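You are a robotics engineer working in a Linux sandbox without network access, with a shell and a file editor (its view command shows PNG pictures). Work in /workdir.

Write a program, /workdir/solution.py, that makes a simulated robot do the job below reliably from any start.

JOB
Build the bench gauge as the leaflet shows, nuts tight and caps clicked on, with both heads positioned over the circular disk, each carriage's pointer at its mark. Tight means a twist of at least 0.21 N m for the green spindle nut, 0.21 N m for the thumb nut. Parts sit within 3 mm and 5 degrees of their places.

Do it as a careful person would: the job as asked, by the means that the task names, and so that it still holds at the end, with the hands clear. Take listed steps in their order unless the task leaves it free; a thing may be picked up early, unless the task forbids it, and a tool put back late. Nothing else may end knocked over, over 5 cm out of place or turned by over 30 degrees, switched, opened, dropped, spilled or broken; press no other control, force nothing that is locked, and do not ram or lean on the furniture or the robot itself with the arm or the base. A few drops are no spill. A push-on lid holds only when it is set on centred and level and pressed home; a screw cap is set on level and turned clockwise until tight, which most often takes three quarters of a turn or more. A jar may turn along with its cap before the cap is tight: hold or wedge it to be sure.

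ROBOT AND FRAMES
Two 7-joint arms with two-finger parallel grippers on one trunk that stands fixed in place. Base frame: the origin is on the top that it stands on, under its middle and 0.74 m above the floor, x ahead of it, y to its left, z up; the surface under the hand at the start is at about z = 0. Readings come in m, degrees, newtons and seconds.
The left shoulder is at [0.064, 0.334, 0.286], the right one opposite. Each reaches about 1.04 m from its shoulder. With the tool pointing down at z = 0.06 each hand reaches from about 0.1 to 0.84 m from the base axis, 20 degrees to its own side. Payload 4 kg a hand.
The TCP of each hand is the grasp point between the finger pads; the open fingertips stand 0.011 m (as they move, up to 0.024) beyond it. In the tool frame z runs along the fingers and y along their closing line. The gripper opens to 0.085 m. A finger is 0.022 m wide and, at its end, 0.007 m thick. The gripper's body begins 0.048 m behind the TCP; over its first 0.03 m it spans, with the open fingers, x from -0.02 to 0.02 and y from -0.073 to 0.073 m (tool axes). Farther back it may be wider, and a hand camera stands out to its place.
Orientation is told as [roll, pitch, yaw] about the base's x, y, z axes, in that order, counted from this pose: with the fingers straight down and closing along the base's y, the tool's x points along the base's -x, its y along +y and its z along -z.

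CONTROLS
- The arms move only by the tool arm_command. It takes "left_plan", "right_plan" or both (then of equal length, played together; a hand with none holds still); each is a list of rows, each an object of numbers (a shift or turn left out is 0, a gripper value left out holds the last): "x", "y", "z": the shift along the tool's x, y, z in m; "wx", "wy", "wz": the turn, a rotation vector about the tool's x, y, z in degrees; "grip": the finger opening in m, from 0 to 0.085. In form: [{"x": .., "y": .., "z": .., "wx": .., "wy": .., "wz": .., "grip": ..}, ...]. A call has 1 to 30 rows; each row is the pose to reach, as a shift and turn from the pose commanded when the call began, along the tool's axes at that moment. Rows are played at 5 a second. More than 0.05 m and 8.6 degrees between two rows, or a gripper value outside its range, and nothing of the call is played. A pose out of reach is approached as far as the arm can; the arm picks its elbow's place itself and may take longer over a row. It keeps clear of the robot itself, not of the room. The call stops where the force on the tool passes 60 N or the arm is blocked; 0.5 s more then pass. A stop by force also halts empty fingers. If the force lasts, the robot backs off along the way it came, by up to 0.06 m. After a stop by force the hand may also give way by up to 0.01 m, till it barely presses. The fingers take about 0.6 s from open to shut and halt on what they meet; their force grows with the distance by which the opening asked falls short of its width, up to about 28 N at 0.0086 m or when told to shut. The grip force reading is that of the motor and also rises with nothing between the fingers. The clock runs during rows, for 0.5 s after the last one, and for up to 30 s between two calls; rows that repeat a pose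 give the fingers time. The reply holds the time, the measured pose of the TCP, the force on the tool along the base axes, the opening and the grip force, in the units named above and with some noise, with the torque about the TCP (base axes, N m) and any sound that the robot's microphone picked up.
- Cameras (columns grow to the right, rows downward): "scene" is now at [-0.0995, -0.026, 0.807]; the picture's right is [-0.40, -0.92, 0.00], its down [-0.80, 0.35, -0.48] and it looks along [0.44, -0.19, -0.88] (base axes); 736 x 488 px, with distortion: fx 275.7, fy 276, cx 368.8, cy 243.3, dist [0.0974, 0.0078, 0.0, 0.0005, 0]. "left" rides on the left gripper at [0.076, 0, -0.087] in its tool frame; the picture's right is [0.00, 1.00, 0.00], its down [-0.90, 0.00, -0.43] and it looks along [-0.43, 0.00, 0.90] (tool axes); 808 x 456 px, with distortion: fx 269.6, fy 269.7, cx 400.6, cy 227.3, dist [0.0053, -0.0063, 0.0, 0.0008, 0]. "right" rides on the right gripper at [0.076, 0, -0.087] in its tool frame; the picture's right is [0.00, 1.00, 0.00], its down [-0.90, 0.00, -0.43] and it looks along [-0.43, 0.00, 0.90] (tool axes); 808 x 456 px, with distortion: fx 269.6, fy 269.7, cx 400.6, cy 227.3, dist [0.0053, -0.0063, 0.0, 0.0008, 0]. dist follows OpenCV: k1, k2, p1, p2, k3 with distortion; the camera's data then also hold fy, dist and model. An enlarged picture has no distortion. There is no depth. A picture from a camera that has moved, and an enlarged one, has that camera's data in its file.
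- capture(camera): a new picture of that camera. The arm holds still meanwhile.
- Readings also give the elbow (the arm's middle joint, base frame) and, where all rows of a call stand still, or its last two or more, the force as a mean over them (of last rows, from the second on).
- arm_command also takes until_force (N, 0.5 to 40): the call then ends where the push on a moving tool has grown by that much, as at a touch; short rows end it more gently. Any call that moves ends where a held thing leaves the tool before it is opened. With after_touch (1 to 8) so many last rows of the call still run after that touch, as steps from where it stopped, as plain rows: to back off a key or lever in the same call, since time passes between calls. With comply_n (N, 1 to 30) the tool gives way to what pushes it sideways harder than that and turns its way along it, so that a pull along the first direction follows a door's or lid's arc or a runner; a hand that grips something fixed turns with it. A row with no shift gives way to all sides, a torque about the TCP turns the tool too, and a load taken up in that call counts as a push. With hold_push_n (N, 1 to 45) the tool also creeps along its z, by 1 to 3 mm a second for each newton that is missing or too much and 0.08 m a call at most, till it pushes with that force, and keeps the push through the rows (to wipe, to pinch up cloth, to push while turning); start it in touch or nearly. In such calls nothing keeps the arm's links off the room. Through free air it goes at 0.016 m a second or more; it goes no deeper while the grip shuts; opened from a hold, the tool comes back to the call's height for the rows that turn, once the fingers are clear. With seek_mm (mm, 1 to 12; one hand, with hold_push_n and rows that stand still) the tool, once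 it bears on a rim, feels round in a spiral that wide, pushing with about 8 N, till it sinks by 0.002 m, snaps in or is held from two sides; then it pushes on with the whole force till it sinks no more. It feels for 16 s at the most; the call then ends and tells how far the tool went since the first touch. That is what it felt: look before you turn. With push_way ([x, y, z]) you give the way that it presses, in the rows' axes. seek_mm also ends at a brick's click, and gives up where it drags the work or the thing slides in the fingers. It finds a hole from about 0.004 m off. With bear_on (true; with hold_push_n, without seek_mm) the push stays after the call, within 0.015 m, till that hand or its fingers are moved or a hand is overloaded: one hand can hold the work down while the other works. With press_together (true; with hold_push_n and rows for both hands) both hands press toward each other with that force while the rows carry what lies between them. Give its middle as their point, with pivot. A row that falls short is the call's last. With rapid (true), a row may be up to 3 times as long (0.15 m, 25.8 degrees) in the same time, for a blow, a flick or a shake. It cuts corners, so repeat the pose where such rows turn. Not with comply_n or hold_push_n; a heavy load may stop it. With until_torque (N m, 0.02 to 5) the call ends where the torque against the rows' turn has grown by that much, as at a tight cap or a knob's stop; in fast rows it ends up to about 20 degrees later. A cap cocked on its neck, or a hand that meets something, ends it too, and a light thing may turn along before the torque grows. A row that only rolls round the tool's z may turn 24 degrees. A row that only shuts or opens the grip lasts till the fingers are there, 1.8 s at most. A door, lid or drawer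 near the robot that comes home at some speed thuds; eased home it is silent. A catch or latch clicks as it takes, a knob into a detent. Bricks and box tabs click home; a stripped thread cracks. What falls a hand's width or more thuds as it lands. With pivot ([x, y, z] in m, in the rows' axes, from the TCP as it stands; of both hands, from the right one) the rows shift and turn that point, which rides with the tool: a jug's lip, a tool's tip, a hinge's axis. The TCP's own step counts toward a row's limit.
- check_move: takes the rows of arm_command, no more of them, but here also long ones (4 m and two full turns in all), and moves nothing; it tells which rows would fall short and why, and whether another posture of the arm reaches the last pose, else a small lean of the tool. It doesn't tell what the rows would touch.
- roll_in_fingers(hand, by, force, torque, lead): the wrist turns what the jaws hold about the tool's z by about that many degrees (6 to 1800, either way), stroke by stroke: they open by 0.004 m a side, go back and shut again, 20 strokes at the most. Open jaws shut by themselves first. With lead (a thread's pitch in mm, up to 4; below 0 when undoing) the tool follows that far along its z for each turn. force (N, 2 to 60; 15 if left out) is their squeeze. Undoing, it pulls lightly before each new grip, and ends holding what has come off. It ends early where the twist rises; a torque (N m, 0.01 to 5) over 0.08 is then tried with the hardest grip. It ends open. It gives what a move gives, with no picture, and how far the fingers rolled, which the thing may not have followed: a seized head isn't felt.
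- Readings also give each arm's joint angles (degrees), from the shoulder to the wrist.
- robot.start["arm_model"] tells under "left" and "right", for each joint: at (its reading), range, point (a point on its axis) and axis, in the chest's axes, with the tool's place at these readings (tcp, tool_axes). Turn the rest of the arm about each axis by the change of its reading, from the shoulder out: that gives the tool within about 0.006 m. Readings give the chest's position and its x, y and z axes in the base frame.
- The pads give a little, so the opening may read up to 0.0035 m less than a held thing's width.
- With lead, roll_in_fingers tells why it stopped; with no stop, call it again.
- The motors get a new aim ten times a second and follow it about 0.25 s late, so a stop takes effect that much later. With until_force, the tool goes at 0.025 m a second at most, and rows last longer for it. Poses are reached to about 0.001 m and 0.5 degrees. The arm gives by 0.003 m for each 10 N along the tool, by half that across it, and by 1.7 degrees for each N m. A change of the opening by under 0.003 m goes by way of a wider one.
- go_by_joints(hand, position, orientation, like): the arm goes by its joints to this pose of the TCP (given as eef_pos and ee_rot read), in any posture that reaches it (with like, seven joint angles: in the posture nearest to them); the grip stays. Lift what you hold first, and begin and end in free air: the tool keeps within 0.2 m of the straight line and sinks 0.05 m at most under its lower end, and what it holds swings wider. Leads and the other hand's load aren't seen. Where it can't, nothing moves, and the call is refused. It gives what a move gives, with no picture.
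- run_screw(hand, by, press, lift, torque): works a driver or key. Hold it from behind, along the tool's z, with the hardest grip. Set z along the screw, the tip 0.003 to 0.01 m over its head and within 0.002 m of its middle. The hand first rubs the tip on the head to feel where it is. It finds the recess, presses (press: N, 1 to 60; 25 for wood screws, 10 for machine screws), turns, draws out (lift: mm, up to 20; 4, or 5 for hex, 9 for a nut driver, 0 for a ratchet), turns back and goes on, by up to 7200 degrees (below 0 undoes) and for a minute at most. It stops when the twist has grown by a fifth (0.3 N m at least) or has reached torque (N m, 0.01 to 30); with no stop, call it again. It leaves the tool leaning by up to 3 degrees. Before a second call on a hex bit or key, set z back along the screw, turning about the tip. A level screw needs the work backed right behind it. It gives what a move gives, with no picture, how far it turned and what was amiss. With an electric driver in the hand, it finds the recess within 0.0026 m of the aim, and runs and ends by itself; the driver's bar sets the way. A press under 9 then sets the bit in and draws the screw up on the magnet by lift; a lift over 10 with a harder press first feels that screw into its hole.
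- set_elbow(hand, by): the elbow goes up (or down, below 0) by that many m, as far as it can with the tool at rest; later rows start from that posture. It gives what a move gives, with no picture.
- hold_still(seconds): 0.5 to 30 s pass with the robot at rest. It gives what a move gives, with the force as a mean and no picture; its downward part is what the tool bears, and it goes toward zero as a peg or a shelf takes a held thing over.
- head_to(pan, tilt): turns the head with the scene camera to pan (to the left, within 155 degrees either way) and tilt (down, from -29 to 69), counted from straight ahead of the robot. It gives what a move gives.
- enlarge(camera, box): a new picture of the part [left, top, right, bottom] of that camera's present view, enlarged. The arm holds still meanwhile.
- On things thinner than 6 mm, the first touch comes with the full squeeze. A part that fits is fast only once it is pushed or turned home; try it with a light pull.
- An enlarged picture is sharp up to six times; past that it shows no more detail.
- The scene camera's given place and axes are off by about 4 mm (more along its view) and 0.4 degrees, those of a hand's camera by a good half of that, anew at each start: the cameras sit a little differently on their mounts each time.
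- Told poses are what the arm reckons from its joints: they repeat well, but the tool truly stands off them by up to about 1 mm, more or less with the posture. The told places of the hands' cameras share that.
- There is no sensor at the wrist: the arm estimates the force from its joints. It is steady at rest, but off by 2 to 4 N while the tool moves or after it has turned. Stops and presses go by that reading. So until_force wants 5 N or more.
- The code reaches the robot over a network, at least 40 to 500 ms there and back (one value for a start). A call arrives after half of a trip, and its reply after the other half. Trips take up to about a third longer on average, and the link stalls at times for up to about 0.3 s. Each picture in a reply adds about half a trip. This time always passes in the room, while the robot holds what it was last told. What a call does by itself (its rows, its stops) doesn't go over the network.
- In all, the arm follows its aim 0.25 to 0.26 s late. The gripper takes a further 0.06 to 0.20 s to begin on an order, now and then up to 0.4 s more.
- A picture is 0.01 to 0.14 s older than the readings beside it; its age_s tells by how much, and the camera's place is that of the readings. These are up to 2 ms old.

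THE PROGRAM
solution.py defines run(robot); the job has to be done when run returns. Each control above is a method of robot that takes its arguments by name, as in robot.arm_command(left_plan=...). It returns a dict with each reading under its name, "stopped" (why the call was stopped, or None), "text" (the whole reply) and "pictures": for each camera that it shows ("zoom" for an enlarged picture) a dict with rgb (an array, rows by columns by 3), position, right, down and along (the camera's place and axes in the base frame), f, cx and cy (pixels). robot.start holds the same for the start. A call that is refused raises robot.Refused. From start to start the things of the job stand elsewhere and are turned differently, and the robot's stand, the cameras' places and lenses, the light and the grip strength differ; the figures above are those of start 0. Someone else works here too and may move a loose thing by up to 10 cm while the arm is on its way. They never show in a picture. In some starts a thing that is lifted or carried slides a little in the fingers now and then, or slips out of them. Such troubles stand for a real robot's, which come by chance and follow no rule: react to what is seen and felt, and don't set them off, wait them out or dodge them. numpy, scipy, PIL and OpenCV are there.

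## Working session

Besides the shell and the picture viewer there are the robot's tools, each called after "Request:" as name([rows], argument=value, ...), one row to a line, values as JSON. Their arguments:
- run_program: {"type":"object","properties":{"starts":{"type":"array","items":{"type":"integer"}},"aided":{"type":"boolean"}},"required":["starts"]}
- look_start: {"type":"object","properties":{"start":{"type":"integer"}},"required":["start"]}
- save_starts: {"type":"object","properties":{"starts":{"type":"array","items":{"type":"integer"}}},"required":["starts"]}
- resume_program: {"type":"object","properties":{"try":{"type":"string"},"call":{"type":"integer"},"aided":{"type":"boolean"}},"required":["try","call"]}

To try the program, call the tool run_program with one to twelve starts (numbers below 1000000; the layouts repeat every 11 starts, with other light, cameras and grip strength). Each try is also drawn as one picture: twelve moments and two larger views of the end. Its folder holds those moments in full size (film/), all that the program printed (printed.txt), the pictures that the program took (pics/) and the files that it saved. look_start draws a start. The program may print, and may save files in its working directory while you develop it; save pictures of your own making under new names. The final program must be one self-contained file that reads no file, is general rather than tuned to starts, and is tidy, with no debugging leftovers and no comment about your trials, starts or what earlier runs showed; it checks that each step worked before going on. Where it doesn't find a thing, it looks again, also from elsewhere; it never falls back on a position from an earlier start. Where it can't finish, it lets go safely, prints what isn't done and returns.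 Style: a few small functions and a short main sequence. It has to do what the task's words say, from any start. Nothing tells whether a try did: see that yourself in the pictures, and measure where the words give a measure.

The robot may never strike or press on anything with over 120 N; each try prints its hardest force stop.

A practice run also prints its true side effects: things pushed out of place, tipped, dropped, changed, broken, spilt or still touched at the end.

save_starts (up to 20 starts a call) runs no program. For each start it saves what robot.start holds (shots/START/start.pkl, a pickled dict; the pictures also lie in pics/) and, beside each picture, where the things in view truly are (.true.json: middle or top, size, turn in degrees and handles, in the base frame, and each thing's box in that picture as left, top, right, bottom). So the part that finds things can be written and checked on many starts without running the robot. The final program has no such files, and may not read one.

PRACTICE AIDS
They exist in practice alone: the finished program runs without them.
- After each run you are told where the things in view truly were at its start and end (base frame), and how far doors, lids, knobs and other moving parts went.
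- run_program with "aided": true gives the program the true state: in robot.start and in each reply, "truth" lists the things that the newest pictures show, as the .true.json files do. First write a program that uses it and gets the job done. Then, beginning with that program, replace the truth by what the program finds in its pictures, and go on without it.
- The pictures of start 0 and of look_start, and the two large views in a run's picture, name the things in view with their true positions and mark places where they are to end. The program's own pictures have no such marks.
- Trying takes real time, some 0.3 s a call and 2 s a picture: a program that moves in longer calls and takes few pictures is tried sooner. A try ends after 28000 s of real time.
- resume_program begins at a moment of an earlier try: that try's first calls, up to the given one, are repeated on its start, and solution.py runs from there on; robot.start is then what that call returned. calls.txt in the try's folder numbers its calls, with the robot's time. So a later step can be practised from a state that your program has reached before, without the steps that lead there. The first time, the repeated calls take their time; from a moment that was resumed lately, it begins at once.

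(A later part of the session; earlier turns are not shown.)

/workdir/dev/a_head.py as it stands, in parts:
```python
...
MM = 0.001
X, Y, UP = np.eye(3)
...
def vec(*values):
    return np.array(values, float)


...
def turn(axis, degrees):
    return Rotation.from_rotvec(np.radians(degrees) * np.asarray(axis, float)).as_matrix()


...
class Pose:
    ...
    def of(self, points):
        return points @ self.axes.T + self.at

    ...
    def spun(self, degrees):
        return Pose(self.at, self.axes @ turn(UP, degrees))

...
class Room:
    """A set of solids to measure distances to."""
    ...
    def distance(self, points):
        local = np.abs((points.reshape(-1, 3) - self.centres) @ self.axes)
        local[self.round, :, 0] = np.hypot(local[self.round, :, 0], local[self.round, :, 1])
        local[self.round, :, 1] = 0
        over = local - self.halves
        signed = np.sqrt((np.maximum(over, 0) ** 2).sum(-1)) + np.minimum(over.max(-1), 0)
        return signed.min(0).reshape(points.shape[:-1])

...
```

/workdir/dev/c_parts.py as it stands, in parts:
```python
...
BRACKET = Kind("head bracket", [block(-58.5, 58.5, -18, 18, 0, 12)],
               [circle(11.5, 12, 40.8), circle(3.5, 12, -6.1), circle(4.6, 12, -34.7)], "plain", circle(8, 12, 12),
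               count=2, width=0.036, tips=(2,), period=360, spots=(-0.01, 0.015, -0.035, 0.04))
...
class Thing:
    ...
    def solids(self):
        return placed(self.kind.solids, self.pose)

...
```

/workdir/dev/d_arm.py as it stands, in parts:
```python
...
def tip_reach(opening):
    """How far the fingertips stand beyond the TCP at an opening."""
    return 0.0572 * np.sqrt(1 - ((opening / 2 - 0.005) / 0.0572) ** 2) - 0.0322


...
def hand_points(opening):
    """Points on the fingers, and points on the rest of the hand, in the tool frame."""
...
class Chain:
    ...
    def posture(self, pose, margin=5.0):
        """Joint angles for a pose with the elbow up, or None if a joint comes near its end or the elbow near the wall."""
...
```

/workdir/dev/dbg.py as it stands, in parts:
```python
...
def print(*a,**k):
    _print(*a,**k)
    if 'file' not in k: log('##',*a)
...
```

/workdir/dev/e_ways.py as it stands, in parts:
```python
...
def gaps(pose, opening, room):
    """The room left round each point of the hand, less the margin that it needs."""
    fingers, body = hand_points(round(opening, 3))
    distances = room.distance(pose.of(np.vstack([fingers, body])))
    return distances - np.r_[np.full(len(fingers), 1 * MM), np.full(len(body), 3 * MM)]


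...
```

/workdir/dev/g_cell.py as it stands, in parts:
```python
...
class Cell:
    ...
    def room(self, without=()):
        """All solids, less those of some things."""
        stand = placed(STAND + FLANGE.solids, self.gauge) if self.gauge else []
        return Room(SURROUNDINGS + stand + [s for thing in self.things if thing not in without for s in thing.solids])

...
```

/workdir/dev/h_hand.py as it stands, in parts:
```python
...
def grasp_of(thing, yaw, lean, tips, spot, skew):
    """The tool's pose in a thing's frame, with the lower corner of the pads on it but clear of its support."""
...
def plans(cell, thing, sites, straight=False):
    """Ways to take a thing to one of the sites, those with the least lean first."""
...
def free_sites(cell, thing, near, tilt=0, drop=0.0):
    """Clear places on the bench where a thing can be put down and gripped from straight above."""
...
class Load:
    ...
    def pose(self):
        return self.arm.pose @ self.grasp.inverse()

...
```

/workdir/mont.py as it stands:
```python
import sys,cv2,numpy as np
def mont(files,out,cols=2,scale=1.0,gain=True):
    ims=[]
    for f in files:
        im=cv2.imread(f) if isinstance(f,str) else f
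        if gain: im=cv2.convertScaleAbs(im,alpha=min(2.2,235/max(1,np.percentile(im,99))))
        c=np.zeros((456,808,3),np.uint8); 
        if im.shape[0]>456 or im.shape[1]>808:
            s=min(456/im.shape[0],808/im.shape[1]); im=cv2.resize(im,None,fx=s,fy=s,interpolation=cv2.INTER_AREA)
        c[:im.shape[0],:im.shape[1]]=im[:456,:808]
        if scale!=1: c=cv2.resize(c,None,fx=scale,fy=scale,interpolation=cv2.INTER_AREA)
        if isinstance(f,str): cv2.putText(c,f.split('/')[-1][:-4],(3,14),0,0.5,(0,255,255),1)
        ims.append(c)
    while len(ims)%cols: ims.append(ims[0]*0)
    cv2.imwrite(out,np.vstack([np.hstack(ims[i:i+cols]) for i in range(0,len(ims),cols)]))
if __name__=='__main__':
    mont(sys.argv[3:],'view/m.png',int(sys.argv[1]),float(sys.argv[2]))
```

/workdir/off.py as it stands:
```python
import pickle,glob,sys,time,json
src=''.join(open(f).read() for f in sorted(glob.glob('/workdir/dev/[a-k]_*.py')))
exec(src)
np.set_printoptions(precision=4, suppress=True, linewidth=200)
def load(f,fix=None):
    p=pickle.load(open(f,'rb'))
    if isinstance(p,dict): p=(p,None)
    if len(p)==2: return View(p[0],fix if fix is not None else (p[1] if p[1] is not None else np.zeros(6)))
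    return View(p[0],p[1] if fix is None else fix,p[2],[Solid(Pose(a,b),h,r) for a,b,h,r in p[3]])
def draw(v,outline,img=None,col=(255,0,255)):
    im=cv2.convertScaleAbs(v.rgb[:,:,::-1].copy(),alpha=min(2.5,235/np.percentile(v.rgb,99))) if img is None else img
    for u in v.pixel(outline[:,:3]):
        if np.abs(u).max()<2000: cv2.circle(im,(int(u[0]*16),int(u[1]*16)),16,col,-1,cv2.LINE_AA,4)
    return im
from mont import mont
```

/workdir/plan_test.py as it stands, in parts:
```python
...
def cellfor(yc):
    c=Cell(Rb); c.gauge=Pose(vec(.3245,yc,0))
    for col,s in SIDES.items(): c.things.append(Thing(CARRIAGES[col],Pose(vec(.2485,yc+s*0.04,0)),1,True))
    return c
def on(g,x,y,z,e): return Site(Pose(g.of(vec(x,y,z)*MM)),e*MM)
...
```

```bash
cd /workdir; for s in 11 18; do grep -B1 '^pointer' runs/026_start$s/log.txt | tail -5 | cut -c1-200; done; python - <<'EOF'
exec(open('off.py').read())
ims=[]
for s in (11,18):
    for f in sorted(glob.glob(f'runs/026_start{s}/v*.pkl'))[-2:]: ims.append(draw(load(f),np.zeros((0,6))))
mont(ims,'view/m.png',2,0.8,gain=False)
EOF
```

```text
1030 r look 143
pointer blue mark [ 249.  -128.6    0. ] yaw -0.2 tilt 0.0 s 0.90 blue carriage [ 248.4 -127.7    0. ] yaw -0.2 tilt 0.0 s 0.74
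--
1036 r look 144
pointer red mark [ 249.3 -212.2    0. ] yaw -0.2 tilt 0.0 s 0.90 red carriage [ 248.7 -212.6    0. ] yaw -0.2 tilt 0.0 s 0.80
793 r look 97
pointer blue mark [ 249.2 -178.6    0. ] yaw -0.0 tilt 0.0 s 0.87 blue carriage [ 248.6 -178.5    0. ] yaw -0.0 tilt 0.0 s 0.86
--
799 r look 98
pointer red mark [ 248.9 -262.5    0. ] yaw -0.0 tilt 0.0 s 0.88 red carriage [ 248.4 -261.2    0. ] yaw -0.0 tilt 0.0 s 0.68
```

View /workdir/view/m.png

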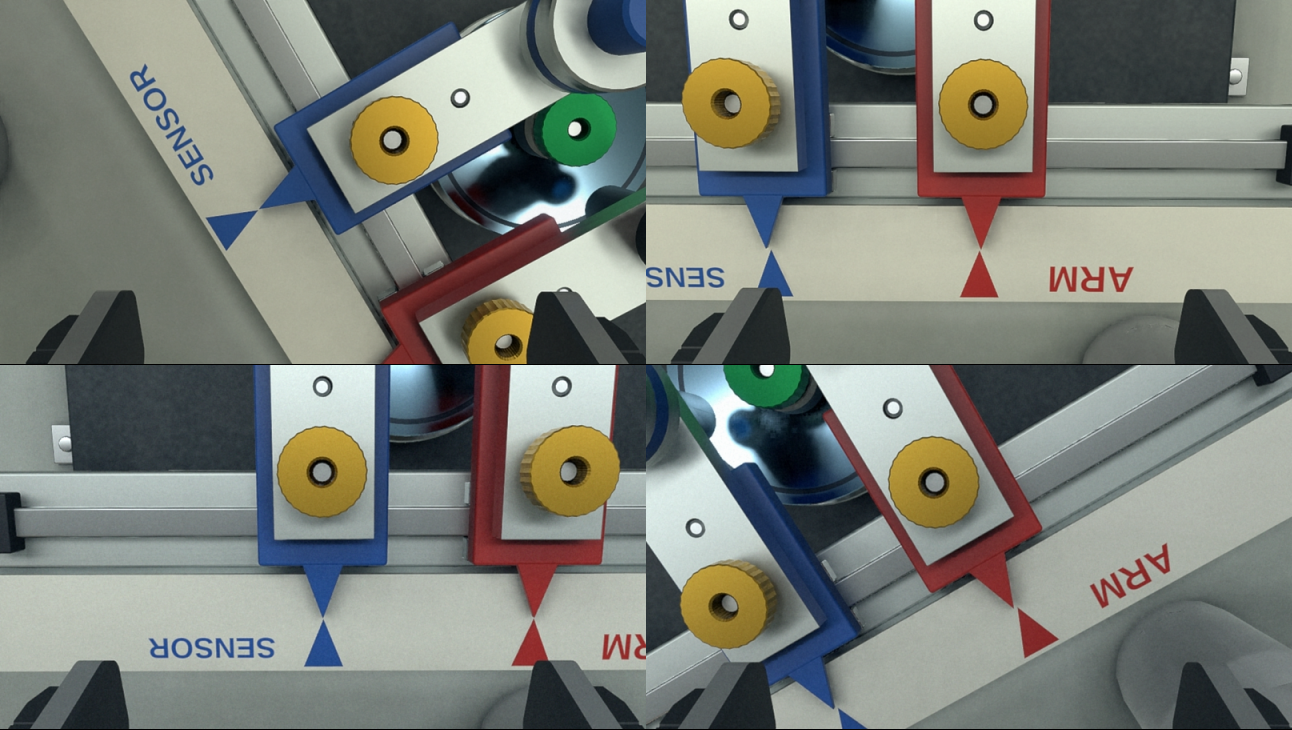

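View /workdir/runs/026_start11/film.png

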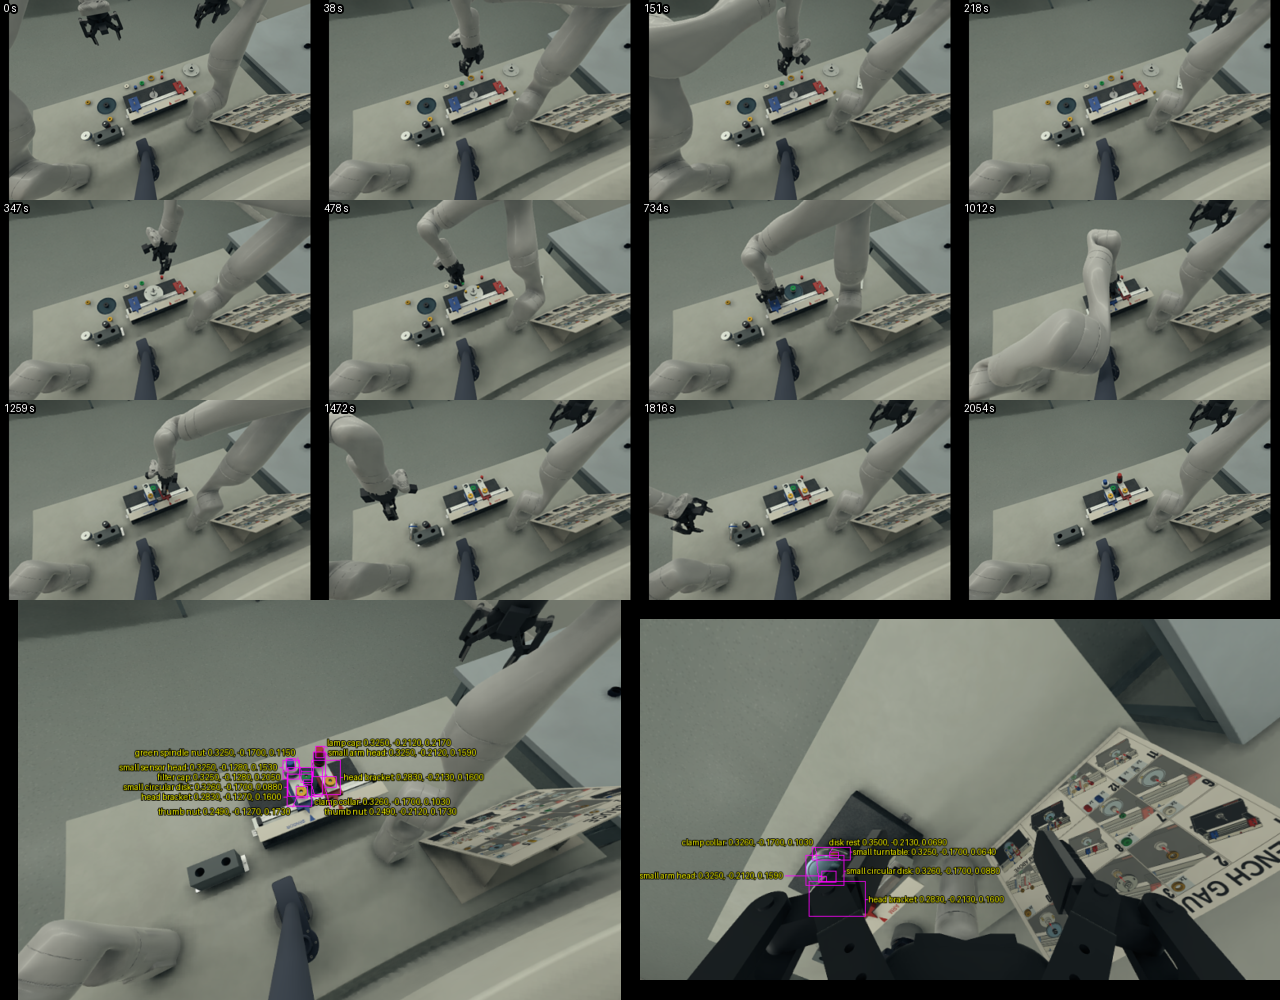

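```bash
cd /workdir; nproc; free -g | head -2; cat > cover.py <<'EOF'
import os; os.environ['OMP_NUM_THREADS']='1'; os.environ['OPENBLAS_NUM_THREADS']='1'
exec(open('plan_test.py').read().split("if __name__")[0])
from multiprocessing import get_context
K={'rest':REST,'nut':THUMB_NUT,'br':BRACKET}
def one(a):
    name,x,y,yaw,yc=a; kind=K[name]
    c=cellfor(yc); t=Thing(kind,Pose(vec(x,y,0)).spun(yaw))
    if Room(c.room().solids[1:]).distance(t.pose.of(kind.skin)).min()<0.008: return '#'
    c.things.append(t)
    if kind is REST:
        for k in c.things[:2]: k.pose=k.pose+np.sign(k.pose.at[1]-yc)*0.095*Y
    g=c.gauge; s={'rest':on(g,-48.5,0,60,9),'br':on(g,-41.3,-40,154,21),'nut':on(g,-76,-40,166,11)}[name]
    p=next(plans(c,t,[s],kind.straight),None); how=str.upper
    if p is None: p=next(plans(c,t,free_sites(c,t,t.pose.at)),None); how=str.lower
    if p is None: return '.'
    return how(p.arm.side[0])
if __name__=='__main__':
    name,yaw,yc=sys.argv[1],float(sys.argv[2]),float(sys.argv[3])
    xs=np.arange(0.18,-0.021,-0.025); ys=np.arange(0.0,-0.501,-0.025)
    with get_context('fork').Pool(int(sys.argv[4])) as P: R=P.map(one,[(name,x,y,yaw,yc) for x in xs for y in ys],1)
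    print(name,yaw,yc); print('      '+''.join(f'{-y*100:<8.0f}' for y in ys[::4]))
    for i,x in enumerate(xs): print(f'{x:5.3f} '+' '.join(R[i*len(ys):(i+1)*len(ys)]))
EOF
time python cover.py rest 0 -0.22 $(nproc)
```

```text
2
               total        used        free      shared  buff/cache   available
Mem:               3           0           3           0           0           3
rest 0.0 -0.22
      -0      10      20      30      40      50      
0.180 R R . l l l l l l l . . . . . . . R R R R
0.155 L R R L L L L L L L L . . . . R R R R R R
0.130 L L R L L L L L L L L R . . . R R R R R R
0.105 R L L L L L L L L L L R # # # R R R R R R
0.080 R L L L L L L L L L L R # # # # R R R R R
0.055 # # L L L L L L L L L L # # # # . # # # #
0.030 # # # L L L L L L L L R # # # # . # # # #
0.005 # # # L L L L L L L L L l . . . . # # # #
-0.020 # # # L L L L L L L L L L L L . . # # # #
real	6m58.121s
user	13m37.455s
sys	0m5.016s
```

```bash
cd /workdir; cat > cover2.py <<'EOF'
import os; os.environ['OMP_NUM_THREADS']='1'; os.environ['OPENBLAS_NUM_THREADS']='1'
exec(open('plan_test.py').read().split("if __name__")[0])
def one(x,y,yc=-0.22,kind=REST):
    c=cellfor(yc); t=Thing(kind,Pose(vec(x,y,0)))
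    for k in c.things[:2]: k.pose=k.pose+np.sign(k.pose.at[1]-yc)*0.095*Y
    room=Room([s for s in c.room().solids if True]); pad=(tip_reach(kind.width)-7*MM)*UP; out=[]
    for lean in range(-50,81,10):
      for ang in (-20,0,20):
        skew=Pose(pad,turn(X,ang))@Pose(-pad); g=grasp_of(t,0,lean,kind.tips[0],0,skew)
        for yaw in range(0,360,10):
            p=t.pose.spun(yaw)@g@skew
            f,b=hand_points(0.023)
            d=min(room.distance(p.of(b[::3])).min()-0.003,0.02)
            if d>-0.006:
                d=gaps(p,0.023,room).min(); db=room.distance(p.of(b)).min()-0.003
                ok=''.join(a.side[0] for a in c.arms.values() if a.chain.posture(p) is not None)
                if ok and d>-0.006: out.append((round(min(db,d if d<0 else 1)*1000,1),lean,ang,yaw,ok))
    out.sort(reverse=True); print(x,y,out[:5],flush=True)
for x,y in [(.13,-.3),(.13,-.325),(.13,-.35),(.155,-.275),(.155,-.3),(.155,-.325),(.155,-.35),(.145,-.334)]: one(x,y)
EOF
time python cover2.py
```

```text
0.13 -0.3 [(np.float64(1.1), 60, 20, 70, 'rl'), (np.float64(-2.8), 50, 20, 70, 'rl'), (np.float64(-4.2), 60, 0, 90, 'l'), (np.float64(-4.3), 70, 0, 90, 'l'), (np.float64(-4.6), 60, 0, 100, 'l')]
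0.13 -0.325 [(np.float64(-5.4), 60, 20, 60, 'rl')]
0.13 -0.35 [(np.float64(-1.4), 60, -20, 300, 'r'), (np.float64(-6.0), 60, -20, 290, 'r')]
0.155 -0.275 [(np.float64(1.8), 50, 20, 80, 'rl'), (np.float64(1.3), 60, 20, 80, 'rl'), (np.float64(1.3), 40, 20, 80, 'l'), (np.float64(-1.3), -50, 0, 290, 'r'), (np.float64(-2.0), -30, -20, 270, 'l')]
0.155 -0.3 [(np.float64(1.8), 50, 20, 80, 'rl'), (np.float64(1.3), 60, 20, 80, 'rl'), (np.float64(-2.5), 50, 20, 90, 'rl'), (np.float64(-3.3), 50, 0, 110, 'l'), (np.float64(-4.1), 60, 0, 100, 'l')]
0.155 -0.325 [(np.float64(-3.4), 60, 20, 80, 'rl'), (np.float64(-4.1), 60, 0, 100, 'l'), (np.float64(-4.3), 70, 0, 100, 'l'), (np.float64(-5.4), 60, 20, 70, 'rl'), (np.float64(-5.7), 70, 0, 90, 'l')]
0.155 -0.35 [(np.float64(0.2), 60, -20, 290, 'r'), (np.float64(-3.3), -50, 0, 80, 'r'), (np.float64(-5.3), 50, -20, 290, 'r'), (np.float64(-5.5), 60, -20, 280, 'r'), (np.float64(-5.7), 70, 0, 90, 'l')]
0.145 -0.334 [(np.float64(-5.9), 70, 0, 90, 'l')]
real	0m7.806s
user	0m7.692s
sys	0m0.056s
```

```bash
cd /workdir && ls && wc -l dev/*.py solution.py && cat mk.sh && cat lg.sh
```

```text
C0.pkl
__pycache__
body.py
body2.py
body3.py
body4.py
body5.py
bodypts.pkl
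cover.py
cover2.py
crop.py
dev
ed.py
geo.py
hf.py
lg.sh
log.txt
lst.py
mk.sh
mont.py
off.py
old
pics
plan_test.py
prof.py
pt2.py
pt3.py
pt4.py
runs
shots
solution.py
start0
t.py
t1.py
t10.py
t11.py
t12.py
t13.py
t14.py
t15.py
t2.py
t3.py
t4.py
t5.py
t6.py
t7.py
t8.py
t9.py
tri.py
view
vv.py
   187 dev/a_head.py
   151 dev/b_view.py
   152 dev/c_parts.py
   217 dev/d_arm.py
    37 dev/dbg.py
   125 dev/e_ways.py
   139 dev/f_find.py
   275 dev/g_cell.py
   393 dev/h_hand.py
   275 dev/i_job.py
    29 dev/t_body.py
    15 dev/t_cal.py
    25 dev/t_drop.py
    33 dev/t_nut.py
    31 dev/t_probe.py
     8 dev/t_survey.py
    37 dev/t_tumble.py
  1951 solution.py
  4080 total
#!/bin/bash
# mk.sh [extra files]: build solution.py
cd /workdir; cat dev/[a-k]_*.py "$@" > solution.py; python -m pyflakes solution.py 2>/dev/null | head; python -m py_compile solution.py && wc -l solution.py
#!/bin/bash
# lg.sh RUN [from-pattern]: the log without plain moves
sed -n "/${2:-.}/,\$p" runs/$1/log.txt | awk '/ look /{lk=$4; next} /^[0-9]+ [rl] (arm_c|go_by|check)/ && !/stopped in|heard|REFUSED|fall short/{next} {print (lk?"[v" lk "] ":"") $0; lk=""}' | sed -E 's/array\(//g; s/\)//g; s/  +/ /g; s/; the commanded pose is now the measured one//g; s/ \[.stopped: stopped in[^,]*//' | cut -c1-${3:-200}
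```

```bash
cd /workdir && cat dev/a_head.py dev/b_view.py dev/c_parts.py
```

```text
"""Builds the bench gauge of the leaflet with two arms and their hand cameras."""
import re
from dataclasses import dataclass, field
from functools import lru_cache
from itertools import islice, product

import cv2
import numpy as np
from scipy.ndimage import map_coordinates
from scipy.optimize import least_squares, minimize
from scipy.spatial.transform import Rotation

MM = 0.001
X, Y, UP = np.eye(3)
DOWN = np.diag([-1.0, 1.0, -1.0])       # tool axes with the fingers straight down
OPEN = 0.085


class Mishap(Exception):
    """Something went wrong that another try may put right."""


class Failed(Exception):
    """A step that could not be done."""


# ---------------------------------------------------------------- geometry

def vec(*values):
    return np.array(values, float)


def length(v):
    return float(np.linalg.norm(v))


def unit(v):
    return v / length(v)


def turn(axis, degrees):
    return Rotation.from_rotvec(np.radians(degrees) * np.asarray(axis, float)).as_matrix()


def swing_between(a, b):
    """The rotation vector, in degrees and in a's axes, that takes axes a to axes b."""
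    return Rotation.from_matrix(a.T @ b).as_rotvec(degrees=True)


def angle_between(a, b):
    return float(np.degrees(np.arccos(np.clip(unit(a) @ unit(b), -1, 1))))


def heading(degrees):
    return vec(np.cos(np.radians(degrees)), np.sin(np.radians(degrees)), 0)


def bearing(v):
    return float(np.degrees(np.arctan2(v[1], v[0])))


def wrap(angle, period=360.0):
    return (angle + period / 2) % period - period / 2


def apart(a, b):
    """Distance in plan view."""
    return float(np.hypot(a[0] - b[0], a[1] - b[1]))


def at_height(p, z):
    return vec(p[0], p[1], z)


@dataclass(eq=False)
class Pose:
    at: np.ndarray
    axes: np.ndarray = field(default_factory=lambda: np.eye(3))

    def __matmul__(self, other):
        return Pose(self.of(other.at), self.axes @ other.axes)

    def __add__(self, shift):
        return Pose(self.at + shift, self.axes)

    def of(self, points):
        return points @ self.axes.T + self.at

    def inverse(self):
        return Pose(-self.at @ self.axes, self.axes.T)

    def spun(self, degrees):
        return Pose(self.at, self.axes @ turn(UP, degrees))

    def backed(self, distance):
        return self + -distance * self.axes[:, 2]

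    @property
    def tilt(self):
        return angle_between(self.axes[:, 2], UP)

    @property
    def lying(self):
        return 30 < self.tilt < 150


def between(poses, step, swing):
    """Poses that lead from the first through the others, at most step and swing apart."""
    dense = []
    for a, b in zip(poses, poses[1:]):
        spin = swing_between(a.axes, b.axes)
        n = max(1, int(np.ceil(max(length(b.at - a.at) / step, length(spin) / swing))))
        dense += [Pose(a.at + (b.at - a.at) * k / n, a.axes @ turn(spin, k / n)) for k in range(1, n + 1)]
    return dense


@dataclass(eq=False)
class Solid:
    """A box, or a drum round its z axis."""
    pose: Pose
    half: np.ndarray
    round: bool = False
    chamfers: tuple = (0.0, 0.0)        # of a drum's lower and upper edge, in mm

    def skin(self, spacing):
        """Points all over its surface."""
        ticks = [np.linspace(-1, 1, int(np.ceil(2 * h / spacing)) + 1) for h in self.half]
        points = np.array(list(product(*ticks)))
        points = points[np.abs(points).max(1) > 0.999]
        if self.round:
            flat = points[:, :2]
            flat *= (np.abs(flat).max(1) / np.maximum(np.linalg.norm(flat, axis=1), 1e-9))[:, None]
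        return self.pose.of(points * self.half)


def block(x0, x1, y0, y1, z0, z1):
    """A box between bounds given in mm."""
    low, high = vec(x0, y0, z0) * MM, vec(x1, y1, z1) * MM
    return Solid(Pose((low + high) / 2), np.abs(high - low) / 2)


def drum(radius, z0, z1, x=0.0, y=0.0, chamfers=(0.0, 0.0)):
    """An upright cylinder, given in mm."""
    return Solid(Pose(vec(x, y, (z0 + z1) / 2) * MM), vec(radius, radius, (z1 - z0) / 2) * MM, True, chamfers)


def placed(solids, pose):
    return [Solid(pose @ s.pose, s.half, s.round) for s in solids]


class Room:
    """A set of solids to measure distances to."""

    def __init__(self, solids):
        self.solids = list(solids)
        self.centres = np.array([s.pose.at for s in self.solids])[:, None]
        self.axes = np.array([s.pose.axes for s in self.solids])
        self.halves = np.array([s.half for s in self.solids])[:, None]
        self.round = np.array([s.round for s in self.solids])

    def __add__(self, solids):
        return Room(self.solids + solids)

    def distance(self, points):
        local = np.abs((points.reshape(-1, 3) - self.centres) @ self.axes)
        local[self.round, :, 0] = np.hypot(local[self.round, :, 0], local[self.round, :, 1])
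        local[self.round, :, 1] = 0
        over = local - self.halves
        signed = np.sqrt((np.maximum(over, 0) ** 2).sum(-1)) + np.minimum(over.max(-1), 0)
        return signed.min(0).reshape(points.shape[:-1])

    def reach(self, starts, ends):
        """For each line from a start to its end, the share of it that runs free before it enters a solid."""
        origin = (starts - self.centres) @ self.axes
        way = (ends - starts) @ self.axes + 1e-12
        half = self.halves - 0.2 * MM
        near, far = (-np.sign(way) * half - origin) / way, (np.sign(way) * half - origin) / way
        o, w, radius = origin[self.round, :, :2], way[self.round, :, :2], half[self.round, :, 0]
        closest = -(o * w).sum(-1) / (w * w).sum(-1)
        chord = (radius ** 2 - ((o + closest[..., None] * w) ** 2).sum(-1)) / (w * w).sum(-1)
        chord = np.where(chord > 0, np.sqrt(np.abs(chord)), -1)
        near[self.round, :, :2], far[self.round, :, :2] = (closest - chord)[..., None], (closest + chord)[..., None]
        enter, leave = near.max(-1), far.min(-1)
        return np.where((enter < leave) & (leave > 0), np.clip(enter, 0, 1), 1).min(0)

    def hides(self, points, eye):
        return self.reach(points + 0.002 * (eye - points), np.broadcast_to(eye, points.shape)) < 1


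# ---------------------------------------------------------------- pictures

HUES = {"red": (357, 16, 0.40), "yellow": (43, 15, 0.45), "green": (145, 25, 0.5), "blue": (220, 13, 0.36)}


class View:
    """An enlarged picture with its camera, corrected by the mount error and arm bias that were calibrated."""

    def __init__(self, picture, fix=np.zeros(6), bias=np.zeros(3), hand=()):
        self.picture, self.rgb, self.hand = picture, picture["rgb"], list(hand)
        axes = np.array([picture["right"], picture["down"], picture["along"]], float).T
        self.origin = np.array(picture["position"], float) + axes @ fix[:3] - bias
        self.axes = axes @ Rotation.from_rotvec(fix[3:]).as_matrix()
        self.f, self.middle = picture["f"], vec(picture["cx"], picture["cy"])
        self.cache = {}

    def pixel(self, points):
        local = (points - self.origin) @ self.axes
        return local[..., :2] / np.maximum(local[..., 2:], 1e-3) * self.f + self.middle

    def on_level(self, pixels, z):
        rays = np.insert((pixels - self.middle) / self.f, 2, 1, axis=-1) @ self.axes.T
        return self.origin + rays * (z - self.origin[2]) / np.minimum(rays[..., 2:], -1e-3)

    def shows(self, points, margin=2):
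        uv = self.pixel(points)
        return np.all((uv >= margin) & (uv < np.array(self.rgb.shape[1::-1]) - margin), axis=-1)

    def grain(self, point):
        """The size of a pixel at a point."""
        return length(point - self.origin) / self.f

    def sample(self, image, points):
        return map_coordinates(image, self.pixel(points).T[::-1], output=float, order=1)

    def mask(self, colour):
        """Where the picture has a colour; "plain" is none of the strong ones, and not black."""
        if colour not in self.cache:
            soft = cv2.GaussianBlur(self.rgb.astype(np.float32), (0, 0), 0.8)
            hue, saturation, value = cv2.split(cv2.cvtColor(soft, cv2.COLOR_RGB2HSV))
            if colour == "plain":
                mask = (saturation < 0.35) & (value > 0.55 * np.percentile(value, 80))
            elif colour == "dark":
                mask = value < 0.75 * np.percentile(value, 90)
            else:
                middle, spread, least = HUES[colour]
                mask = (np.abs(wrap(hue - middle)) < spread) & (saturation > least) & (value > 22)
            self.cache[colour] = mask.astype(np.uint8)
        return self.cache[colour]

    def blobs(self, colour):
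        """The middle pixel and the area of each patch of a colour, the largest first."""
        _, _, stats, middles = cv2.connectedComponentsWithStats(self.mask(colour))
        return sorted(zip(middles[1:], stats[1:, cv2.CC_STAT_AREA]), key=lambda blob: -blob[1])

    def plan(self, centre, half, step):
        """The picture redrawn as a plan of the level through centre, and that plan's grid of points."""
        ticks = np.arange(-round(half / step), round(half / step) + 1) * step
        grid = centre + np.stack([*np.meshgrid(ticks, ticks), np.zeros((len(ticks),) * 2)], -1)
        source = cv2.GaussianBlur(self.rgb, (0, 0), max(0.4 * step / self.grain(centre), 0.3))
        uv = self.pixel(grid).astype(np.float32)
        return cv2.remap(source, uv, None, cv2.INTER_LINEAR, borderMode=cv2.BORDER_REPLICATE), grid

    def edges(self, blur):
        if blur not in self.cache:
            self.cache[blur] = cv2.split(edge_field(self.rgb, blur))
        return self.cache[blur]


def edge_field(rgb, blur):
    """Edges as (cos, sin) of twice their normal's angle; near 1 long on any clear edge, whatever its contrast."""
    image = cv2.GaussianBlur(np.log(rgb.astype(np.float32) + 12), (0, 0), blur)
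    gx, gy = (cv2.Sobel(image, cv2.CV_32F, *order, scale=blur / 8) for order in ((1, 0), (0, 1)))
    doubled = np.stack([(gx * gx - gy * gy).sum(-1), (2 * gx * gy).sum(-1)], -1)
    power = np.linalg.norm(doubled, axis=-1)
    nearby = cv2.dilate(power, np.ones((2 * round(1.2 * blur) + 1,) * 2, np.uint8))
    return doubled / (nearby + float(np.clip(6 * np.median(power), 1.5e-4, 1e-3)))[..., None]


def circle(radius, z, x=0.0, y=0.0):
    """An outline, given in mm: rows of a point and the direction of the edge there."""
    a = np.linspace(0, 2 * np.pi, int(np.clip(4 * radius, 20, 72)), endpoint=False)
    return np.c_[(x + radius * np.cos(a)) * MM, (y + radius * np.sin(a)) * MM, 0 * a + z * MM,
                 -np.sin(a), np.cos(a), 0 * a]


def line(a, b):
    a, b = np.asarray(a, float), np.asarray(b, float)
    count = int(np.clip(length(b - a) / 1.6, 2, 24))
    return np.c_[np.linspace(a, b, count + 2)[1:-1] * MM, np.tile(unit(b - a), (count, 1))]


def polygon(corners, z):
    return np.vstack([line((*a, z), (*b, z)) for a, b in zip(corners, [*corners[1:], corners[0]])])


def moved(outline, pose):
    return np.c_[pose.of(outline[:, :3]), outline[:, 3:] @ pose.axes.T]


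def agreement(view, outline, blur):
    """How well the picture has edges along an outline that run its way (-1 to 1)."""
    along = view.pixel(outline[:, :3] + 1e-4 * outline[:, 3:]) - view.pixel(outline[:, :3])
    twice = 2 * np.arctan2(along[:, 1], along[:, 0])
    cos, sin = (view.sample(image, outline[:, :3]) for image in view.edges(blur))
    return float(np.mean(-cos * np.cos(twice) - sin * np.sin(twice)))


def search(view, outlines, centre, half, count=1):
    """Slide outlines over the level through centre: the best matches, as (index of the outline, shift)."""
    flats = [[view.on_level(view.pixel(o[:, :3] + k * o[:, 3:]), centre[2]) - centre for k in (0, 1e-4)]
             for o in outlines]
    extent = max(np.abs(points).max() for points, _ in flats)
    step = max(view.grain(centre), extent / 70, half / 250)
    size = int(extent / step) + 2
    image, grid = view.plan(centre, half + size * step, step)
    edges = edge_field(image, 1.0) * view.shows(grid)[..., None].astype(np.float32)
    scores = []
    for points, ahead in flats:
        twice = 2 * np.arctan2(*(ahead - points).T[1::-1])
        template = np.zeros((2 * size + 1, 2 * size + 1, 2), np.float32)
        np.add.at(template, tuple(np.round(points / step).astype(int).T[1::-1] + size),
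                  -np.c_[np.cos(twice), np.sin(twice)] / len(points))
        scores.append(cv2.matchTemplate(edges, template, cv2.TM_CCORR))
    top, which, found = np.max(scores, 0), np.argmax(scores, 0), []
    for _ in range(count):
        row, col = np.unravel_index(top.argmax(), top.shape)
        found.append((which[row, col], grid[row + size, col + size] - centre))
        cv2.circle(top, (int(col), int(row)), max(size // 2, 3), -1.0, -1)
    return found


def refine(views, outlines, pose, moves, pivot, blurs=(2.6, 1.2)):
    """Shift and turn a pose by the given moves (rows of m and degrees) till its outlines lie best on the edges."""
    def changed(x):
        shift, spin = np.split(x @ moves, 2)
        return Pose(pivot + shift, turn(spin, 1)) @ (pose + -pivot)

    def misfit(x, blur):
        now = changed(x)
        return -np.mean([agreement(view, moved(outline, now), blur) for view, outline in zip(views, outlines)])

    x = np.zeros(len(moves))
    for blur in blurs:
        simplex = x + np.vstack([0 * x, np.eye(len(x))]) * blur / 2
        result = minimize(misfit, x, (blur,), method="Nelder-Mead",
                          options=dict(initial_simplex=simplex, xatol=0.04, fatol=2e-3, maxfev=100 * len(x)))
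        x = result.x
    return changed(x), -float(result.fun)


# ---------------------------------------------------------------- the things of the job

@dataclass(eq=False)
class Kind:
    """What a thing looks like and how it is held, in its own frame: z along its axis, the origin at its foot."""
    name: str
    solids: list
    marks: list                     # edges that the solids do not have
    colour: str
    paint: np.ndarray               # an outline whose points have that colour
    count: int = 1
    width: float = 0.0              # between the fingers
    tips: tuple = ()                # heights for the fingertips, the best first
    period: float = 0.0             # degrees after which it looks the same again; 0 if round
    spots: tuple = (0.0,)           # places along its x where it can be gripped
    straight: bool = False          # has to be held along its axis to be fitted
    printed: bool = False           # has no edges but its marks
    gain: float = 1.0               # on its score, where many of its edges are faint
    rests_on: tuple = ()            # (tilt, height of the foot) for each way in which it can lie tipped over
    sole: np.ndarray = None         # an edge of its foot that its top lacks

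    def __post_init__(self):
        self.skin = np.vstack([solid.skin(12 * MM) for solid in self.solids])
        self.height = self.skin[:, 2].max()
        self.middle = self.paint[:, 2].mean() * UP
        self.radius = np.hypot(*self.skin.T[:2]).max()

    def outline(self, eye):
        """Its edges, with those that a drum has only for an eye at that place in its frame."""
        rows = list(self.marks)
        for solid in () if self.printed else self.solids:
            (x, y, z), (a, b, c) = solid.pose.at / MM, solid.half / MM
            if solid.round:
                low, high = z - c + solid.chamfers[0], z + c - solid.chamfers[1]
                rims = {(a - solid.chamfers[0], z - c), (a, low), (a, high), (a - solid.chamfers[1], z + c)}
                rows += [circle(*rim, x, y) for rim in sorted(rims)]
                sight = eye / MM - (x, y, 0)
                if np.hypot(*sight[:2]) > 1.2 * a:
                    spread = np.degrees(np.arccos(a / np.hypot(*sight[:2])))
                    flanks = [a * heading(bearing(sight) + side * spread) + (x, y, 0) for side in (-1, 1)]
                    rows += [line(p + low * UP, p + high * UP) for p in flanks]
            else:
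                corners = [(x - a, y - b), (x + a, y - b), (x + a, y + b), (x - a, y + b)]
                rows += [polygon(corners, z - c), polygon(corners, z + c)]
        return np.vstack(rows)


def washer(name, radius, height, bore, colour, **more):
    return Kind(name, [drum(radius, 0, height, chamfers=(0, 0.55))], [circle(bore + 1, height)], colour,
                circle((radius + bore) / 2, height), width=2 * radius * MM, tips=(2,), rests_on=((90, radius * MM),), **more)


def nut(name, radius, chamfer, bore, colour, **more):
    """A knurled ring on a narrower boss."""
    return Kind(name, [drum(radius, 5.5, 15, chamfers=(0, chamfer)), drum(8.8, 0, 5.5)], [circle(bore, 15), circle(4.6, 0)],
                colour, np.vstack([circle(radius - 4, 15), circle(radius - 3, 5.5)]), width=2 * radius * MM, tips=(5,),
                straight=True, rests_on=((90, radius * MM), (180, 15 * MM)), sole=circle(8.8, 0), **more)


def plug(name, radius, height, hole, colour, **more):
    """A drum with a hole in its foot."""
    return Kind(name, [drum(radius, 0, height, chamfers=(0, 1.2))], [circle(hole, 0)], colour,
                np.vstack([circle(0.75 * radius, 0), circle(radius, height / 2), circle(0.75 * radius, height)]),
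                width=2 * radius * MM, tips=(height // 4 + 1, height // 4 + 5),
                rests_on=((90, radius * MM), (180, height * MM)), sole=circle(hole, 0), **more)


def head(name, radius, top, band, colour, **more):
    """A shank with a pointed foot, a body with a band of colour, and a pin for the cap."""
    solids = [drum(10.8, 0, 61.5, chamfers=(6, 0)), drum(radius, 61.5, top, chamfers=(0, 1)),
              drum(5, top, top + PEG, chamfers=(0, 1))]
    return Kind(name, solids, [circle(radius + 0.1, z) for z in band], colour, circle(radius, np.mean(band)),
                width=2 * radius * MM, gain=1.25, **more)


PEG = 8                                 # the length of a head's pin, in mm
PIN_BEARINGS, PIN_RADIUS = (0, 120, 240), 48.5
PINS = [PIN_RADIUS * heading(a)[:2] for a in PIN_BEARINGS]

RING = washer("spacer ring", 24, 10, 13.5, "yellow")
TURNTABLE = Kind("turntable", [drum(62, 0, 10), drum(21.7, 10, 28), *(drum(3, 10, 19, *p) for p in PINS)],
                 [circle(61.7, 10), circle(21.7, 28), polygon([16.3 * heading(a)[:2] for a in PIN_BEARINGS], 28),
                  *(circle(2.6, 19, *p)[::2] for p in PINS)],
                 "plain", circle(35, 10), width=0.0435, tips=(13,), period=120, printed=True, gain=1.15)
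REST = plug("disk rest", 8, 18, 4.2, "yellow", count=3)
DISK = Kind("disk", [drum(60, 0, 4), drum(16, 4, 20)], [circle(4.7, 20), circle(54.3, 4), circle(52.2, 4)],
            "dark", circle(11, 20), width=0.032, tips=(8,))
COLLAR = washer("clamp collar", 16, 10, 4.4, "plain")
GREEN_NUT = nut("green spindle nut", 16.3, 0, 4.3, "green")
BRACKET = Kind("head bracket", [block(-58.5, 58.5, -18, 18, 0, 12)],
               [circle(11.5, 12, 40.8), circle(3.5, 12, -6.1), circle(4.6, 12, -34.7)], "plain", circle(8, 12, 12),
               count=2, width=0.036, tips=(2,), period=360, spots=(-0.01, 0.015, -0.035, 0.04))
THUMB_NUT = nut("thumb nut", 14.8, 0.55, 5.2, "yellow", count=2)
SENSOR_HEAD = head("sensor head", 22, 90, (69.9, 76.9), "blue", tips=(67, 75, 80), rests_on=((78.3, 0.009),))
ARM_HEAD = head("arm head", 16, 102, (69, 77.6), "red", tips=(75, 83, 67), rests_on=((85, 0.010),))
FILTER_CAP = plug("filter cap", 11, 22, 6.2, "blue", straight=True)
LAMP_CAP = plug("lamp cap", 11, 22, 6.2, "red", straight=True)
HEADS, CAPS = (SENSOR_HEAD, ARM_HEAD), (FILTER_CAP, LAMP_CAP)
LOOSE = (RING, TURNTABLE, REST, DISK, COLLAR, GREEN_NUT, BRACKET, THUMB_NUT, *HEADS, *CAPS)

RACK = Kind("rack", [block(-62.5, 62.5, -26, 26, 0, 72)], [circle(12, 72, -34.6), circle(12, 72, 34.6)],
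            "dark", circle(10, 72), period=180)

# The gauge's frame has its origin on the bench under the spindle, and x away from the bridge.
FLANGE = Kind("flange", [drum(27.3, 28, 40)], [], "plain", circle(22, 40))
STAND = [drum(13, 40, 77), drum(4, 77, 117.5),
         block(-124, 73, -190, 190, 0, 28), block(-116, -76, -175, 175, 101, 140), block(-157, -117, -180, 180, 141, 148.5),
         *(block(-120, -72, side * 140, side * 180, 0, 150) for side in (-1, 1)),
         *(block(-58, -34, side * 190, side * 212, 0, 7) for side in (-1, 1))]
RAIL = -0.076                           # the x of the carriages' studs
SIDES = {"blue": 1, "red": -1}
CARRIAGES = {colour: Kind(colour + " carriage", [block(-35, 42.5, -24.7, 24.7, 145, 154), drum(4, 154, 175), drum(3, 154, 164, 29)],
                          [line((-35, side * 7.5, 152), (-57.5, 0, 152)) for side in (-1, 1)], colour,
                          np.vstack([line((-32, y, 154), (32, y, 154)) for y in (-21.5, 21.5)]),
                          width=0.05, tips=(147,), period=360, gain=1.15) for colour in SIDES}
MARKS = {colour: Kind(colour + " mark", [block(-78, -58, -8, 8, 149.1, 149.2)],
                      [polygon([(-78, -7.9), (-78, 7.9), (-58, 0)], 149.2)], colour, circle(2, 149.2, -71), printed=True)
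         for colour in SIDES}


def shoulders(radius, bottom):
    return [drum(radius, bottom, 650, 64, y) for y in (334, -334)]


BENCH = vec(-0.10, -0.84), vec(0.53, 0.42)          # corners of the area where things may lie
SURROUNDINGS = [block(-900, 900, -1500, 1500, -200, 0),                             # the bench
                drum(52, 0, 120), drum(20, 0, 900),                                 # the trunk
                *shoulders(39, 0), *shoulders(45, 27), *shoulders(51, 38), *shoulders(64, 220),
                block(-200, 40, -880, -420, 0, 280)]                                # the leaflet's easel


@dataclass(eq=False)
class Thing:
    kind: Kind
    pose: Pose
    score: float = 1.0
    fitted: bool = False
    measured: bool = False          # whether its pose comes from two views

    @property
    def solids(self):
        return placed(self.kind.solids, self.pose)

    @property
    def middle(self):
        return self.pose.of(self.kind.middle)

    @property
    def lowest(self):
        return self.pose.of(self.kind.skin)[:, 2].min()
```

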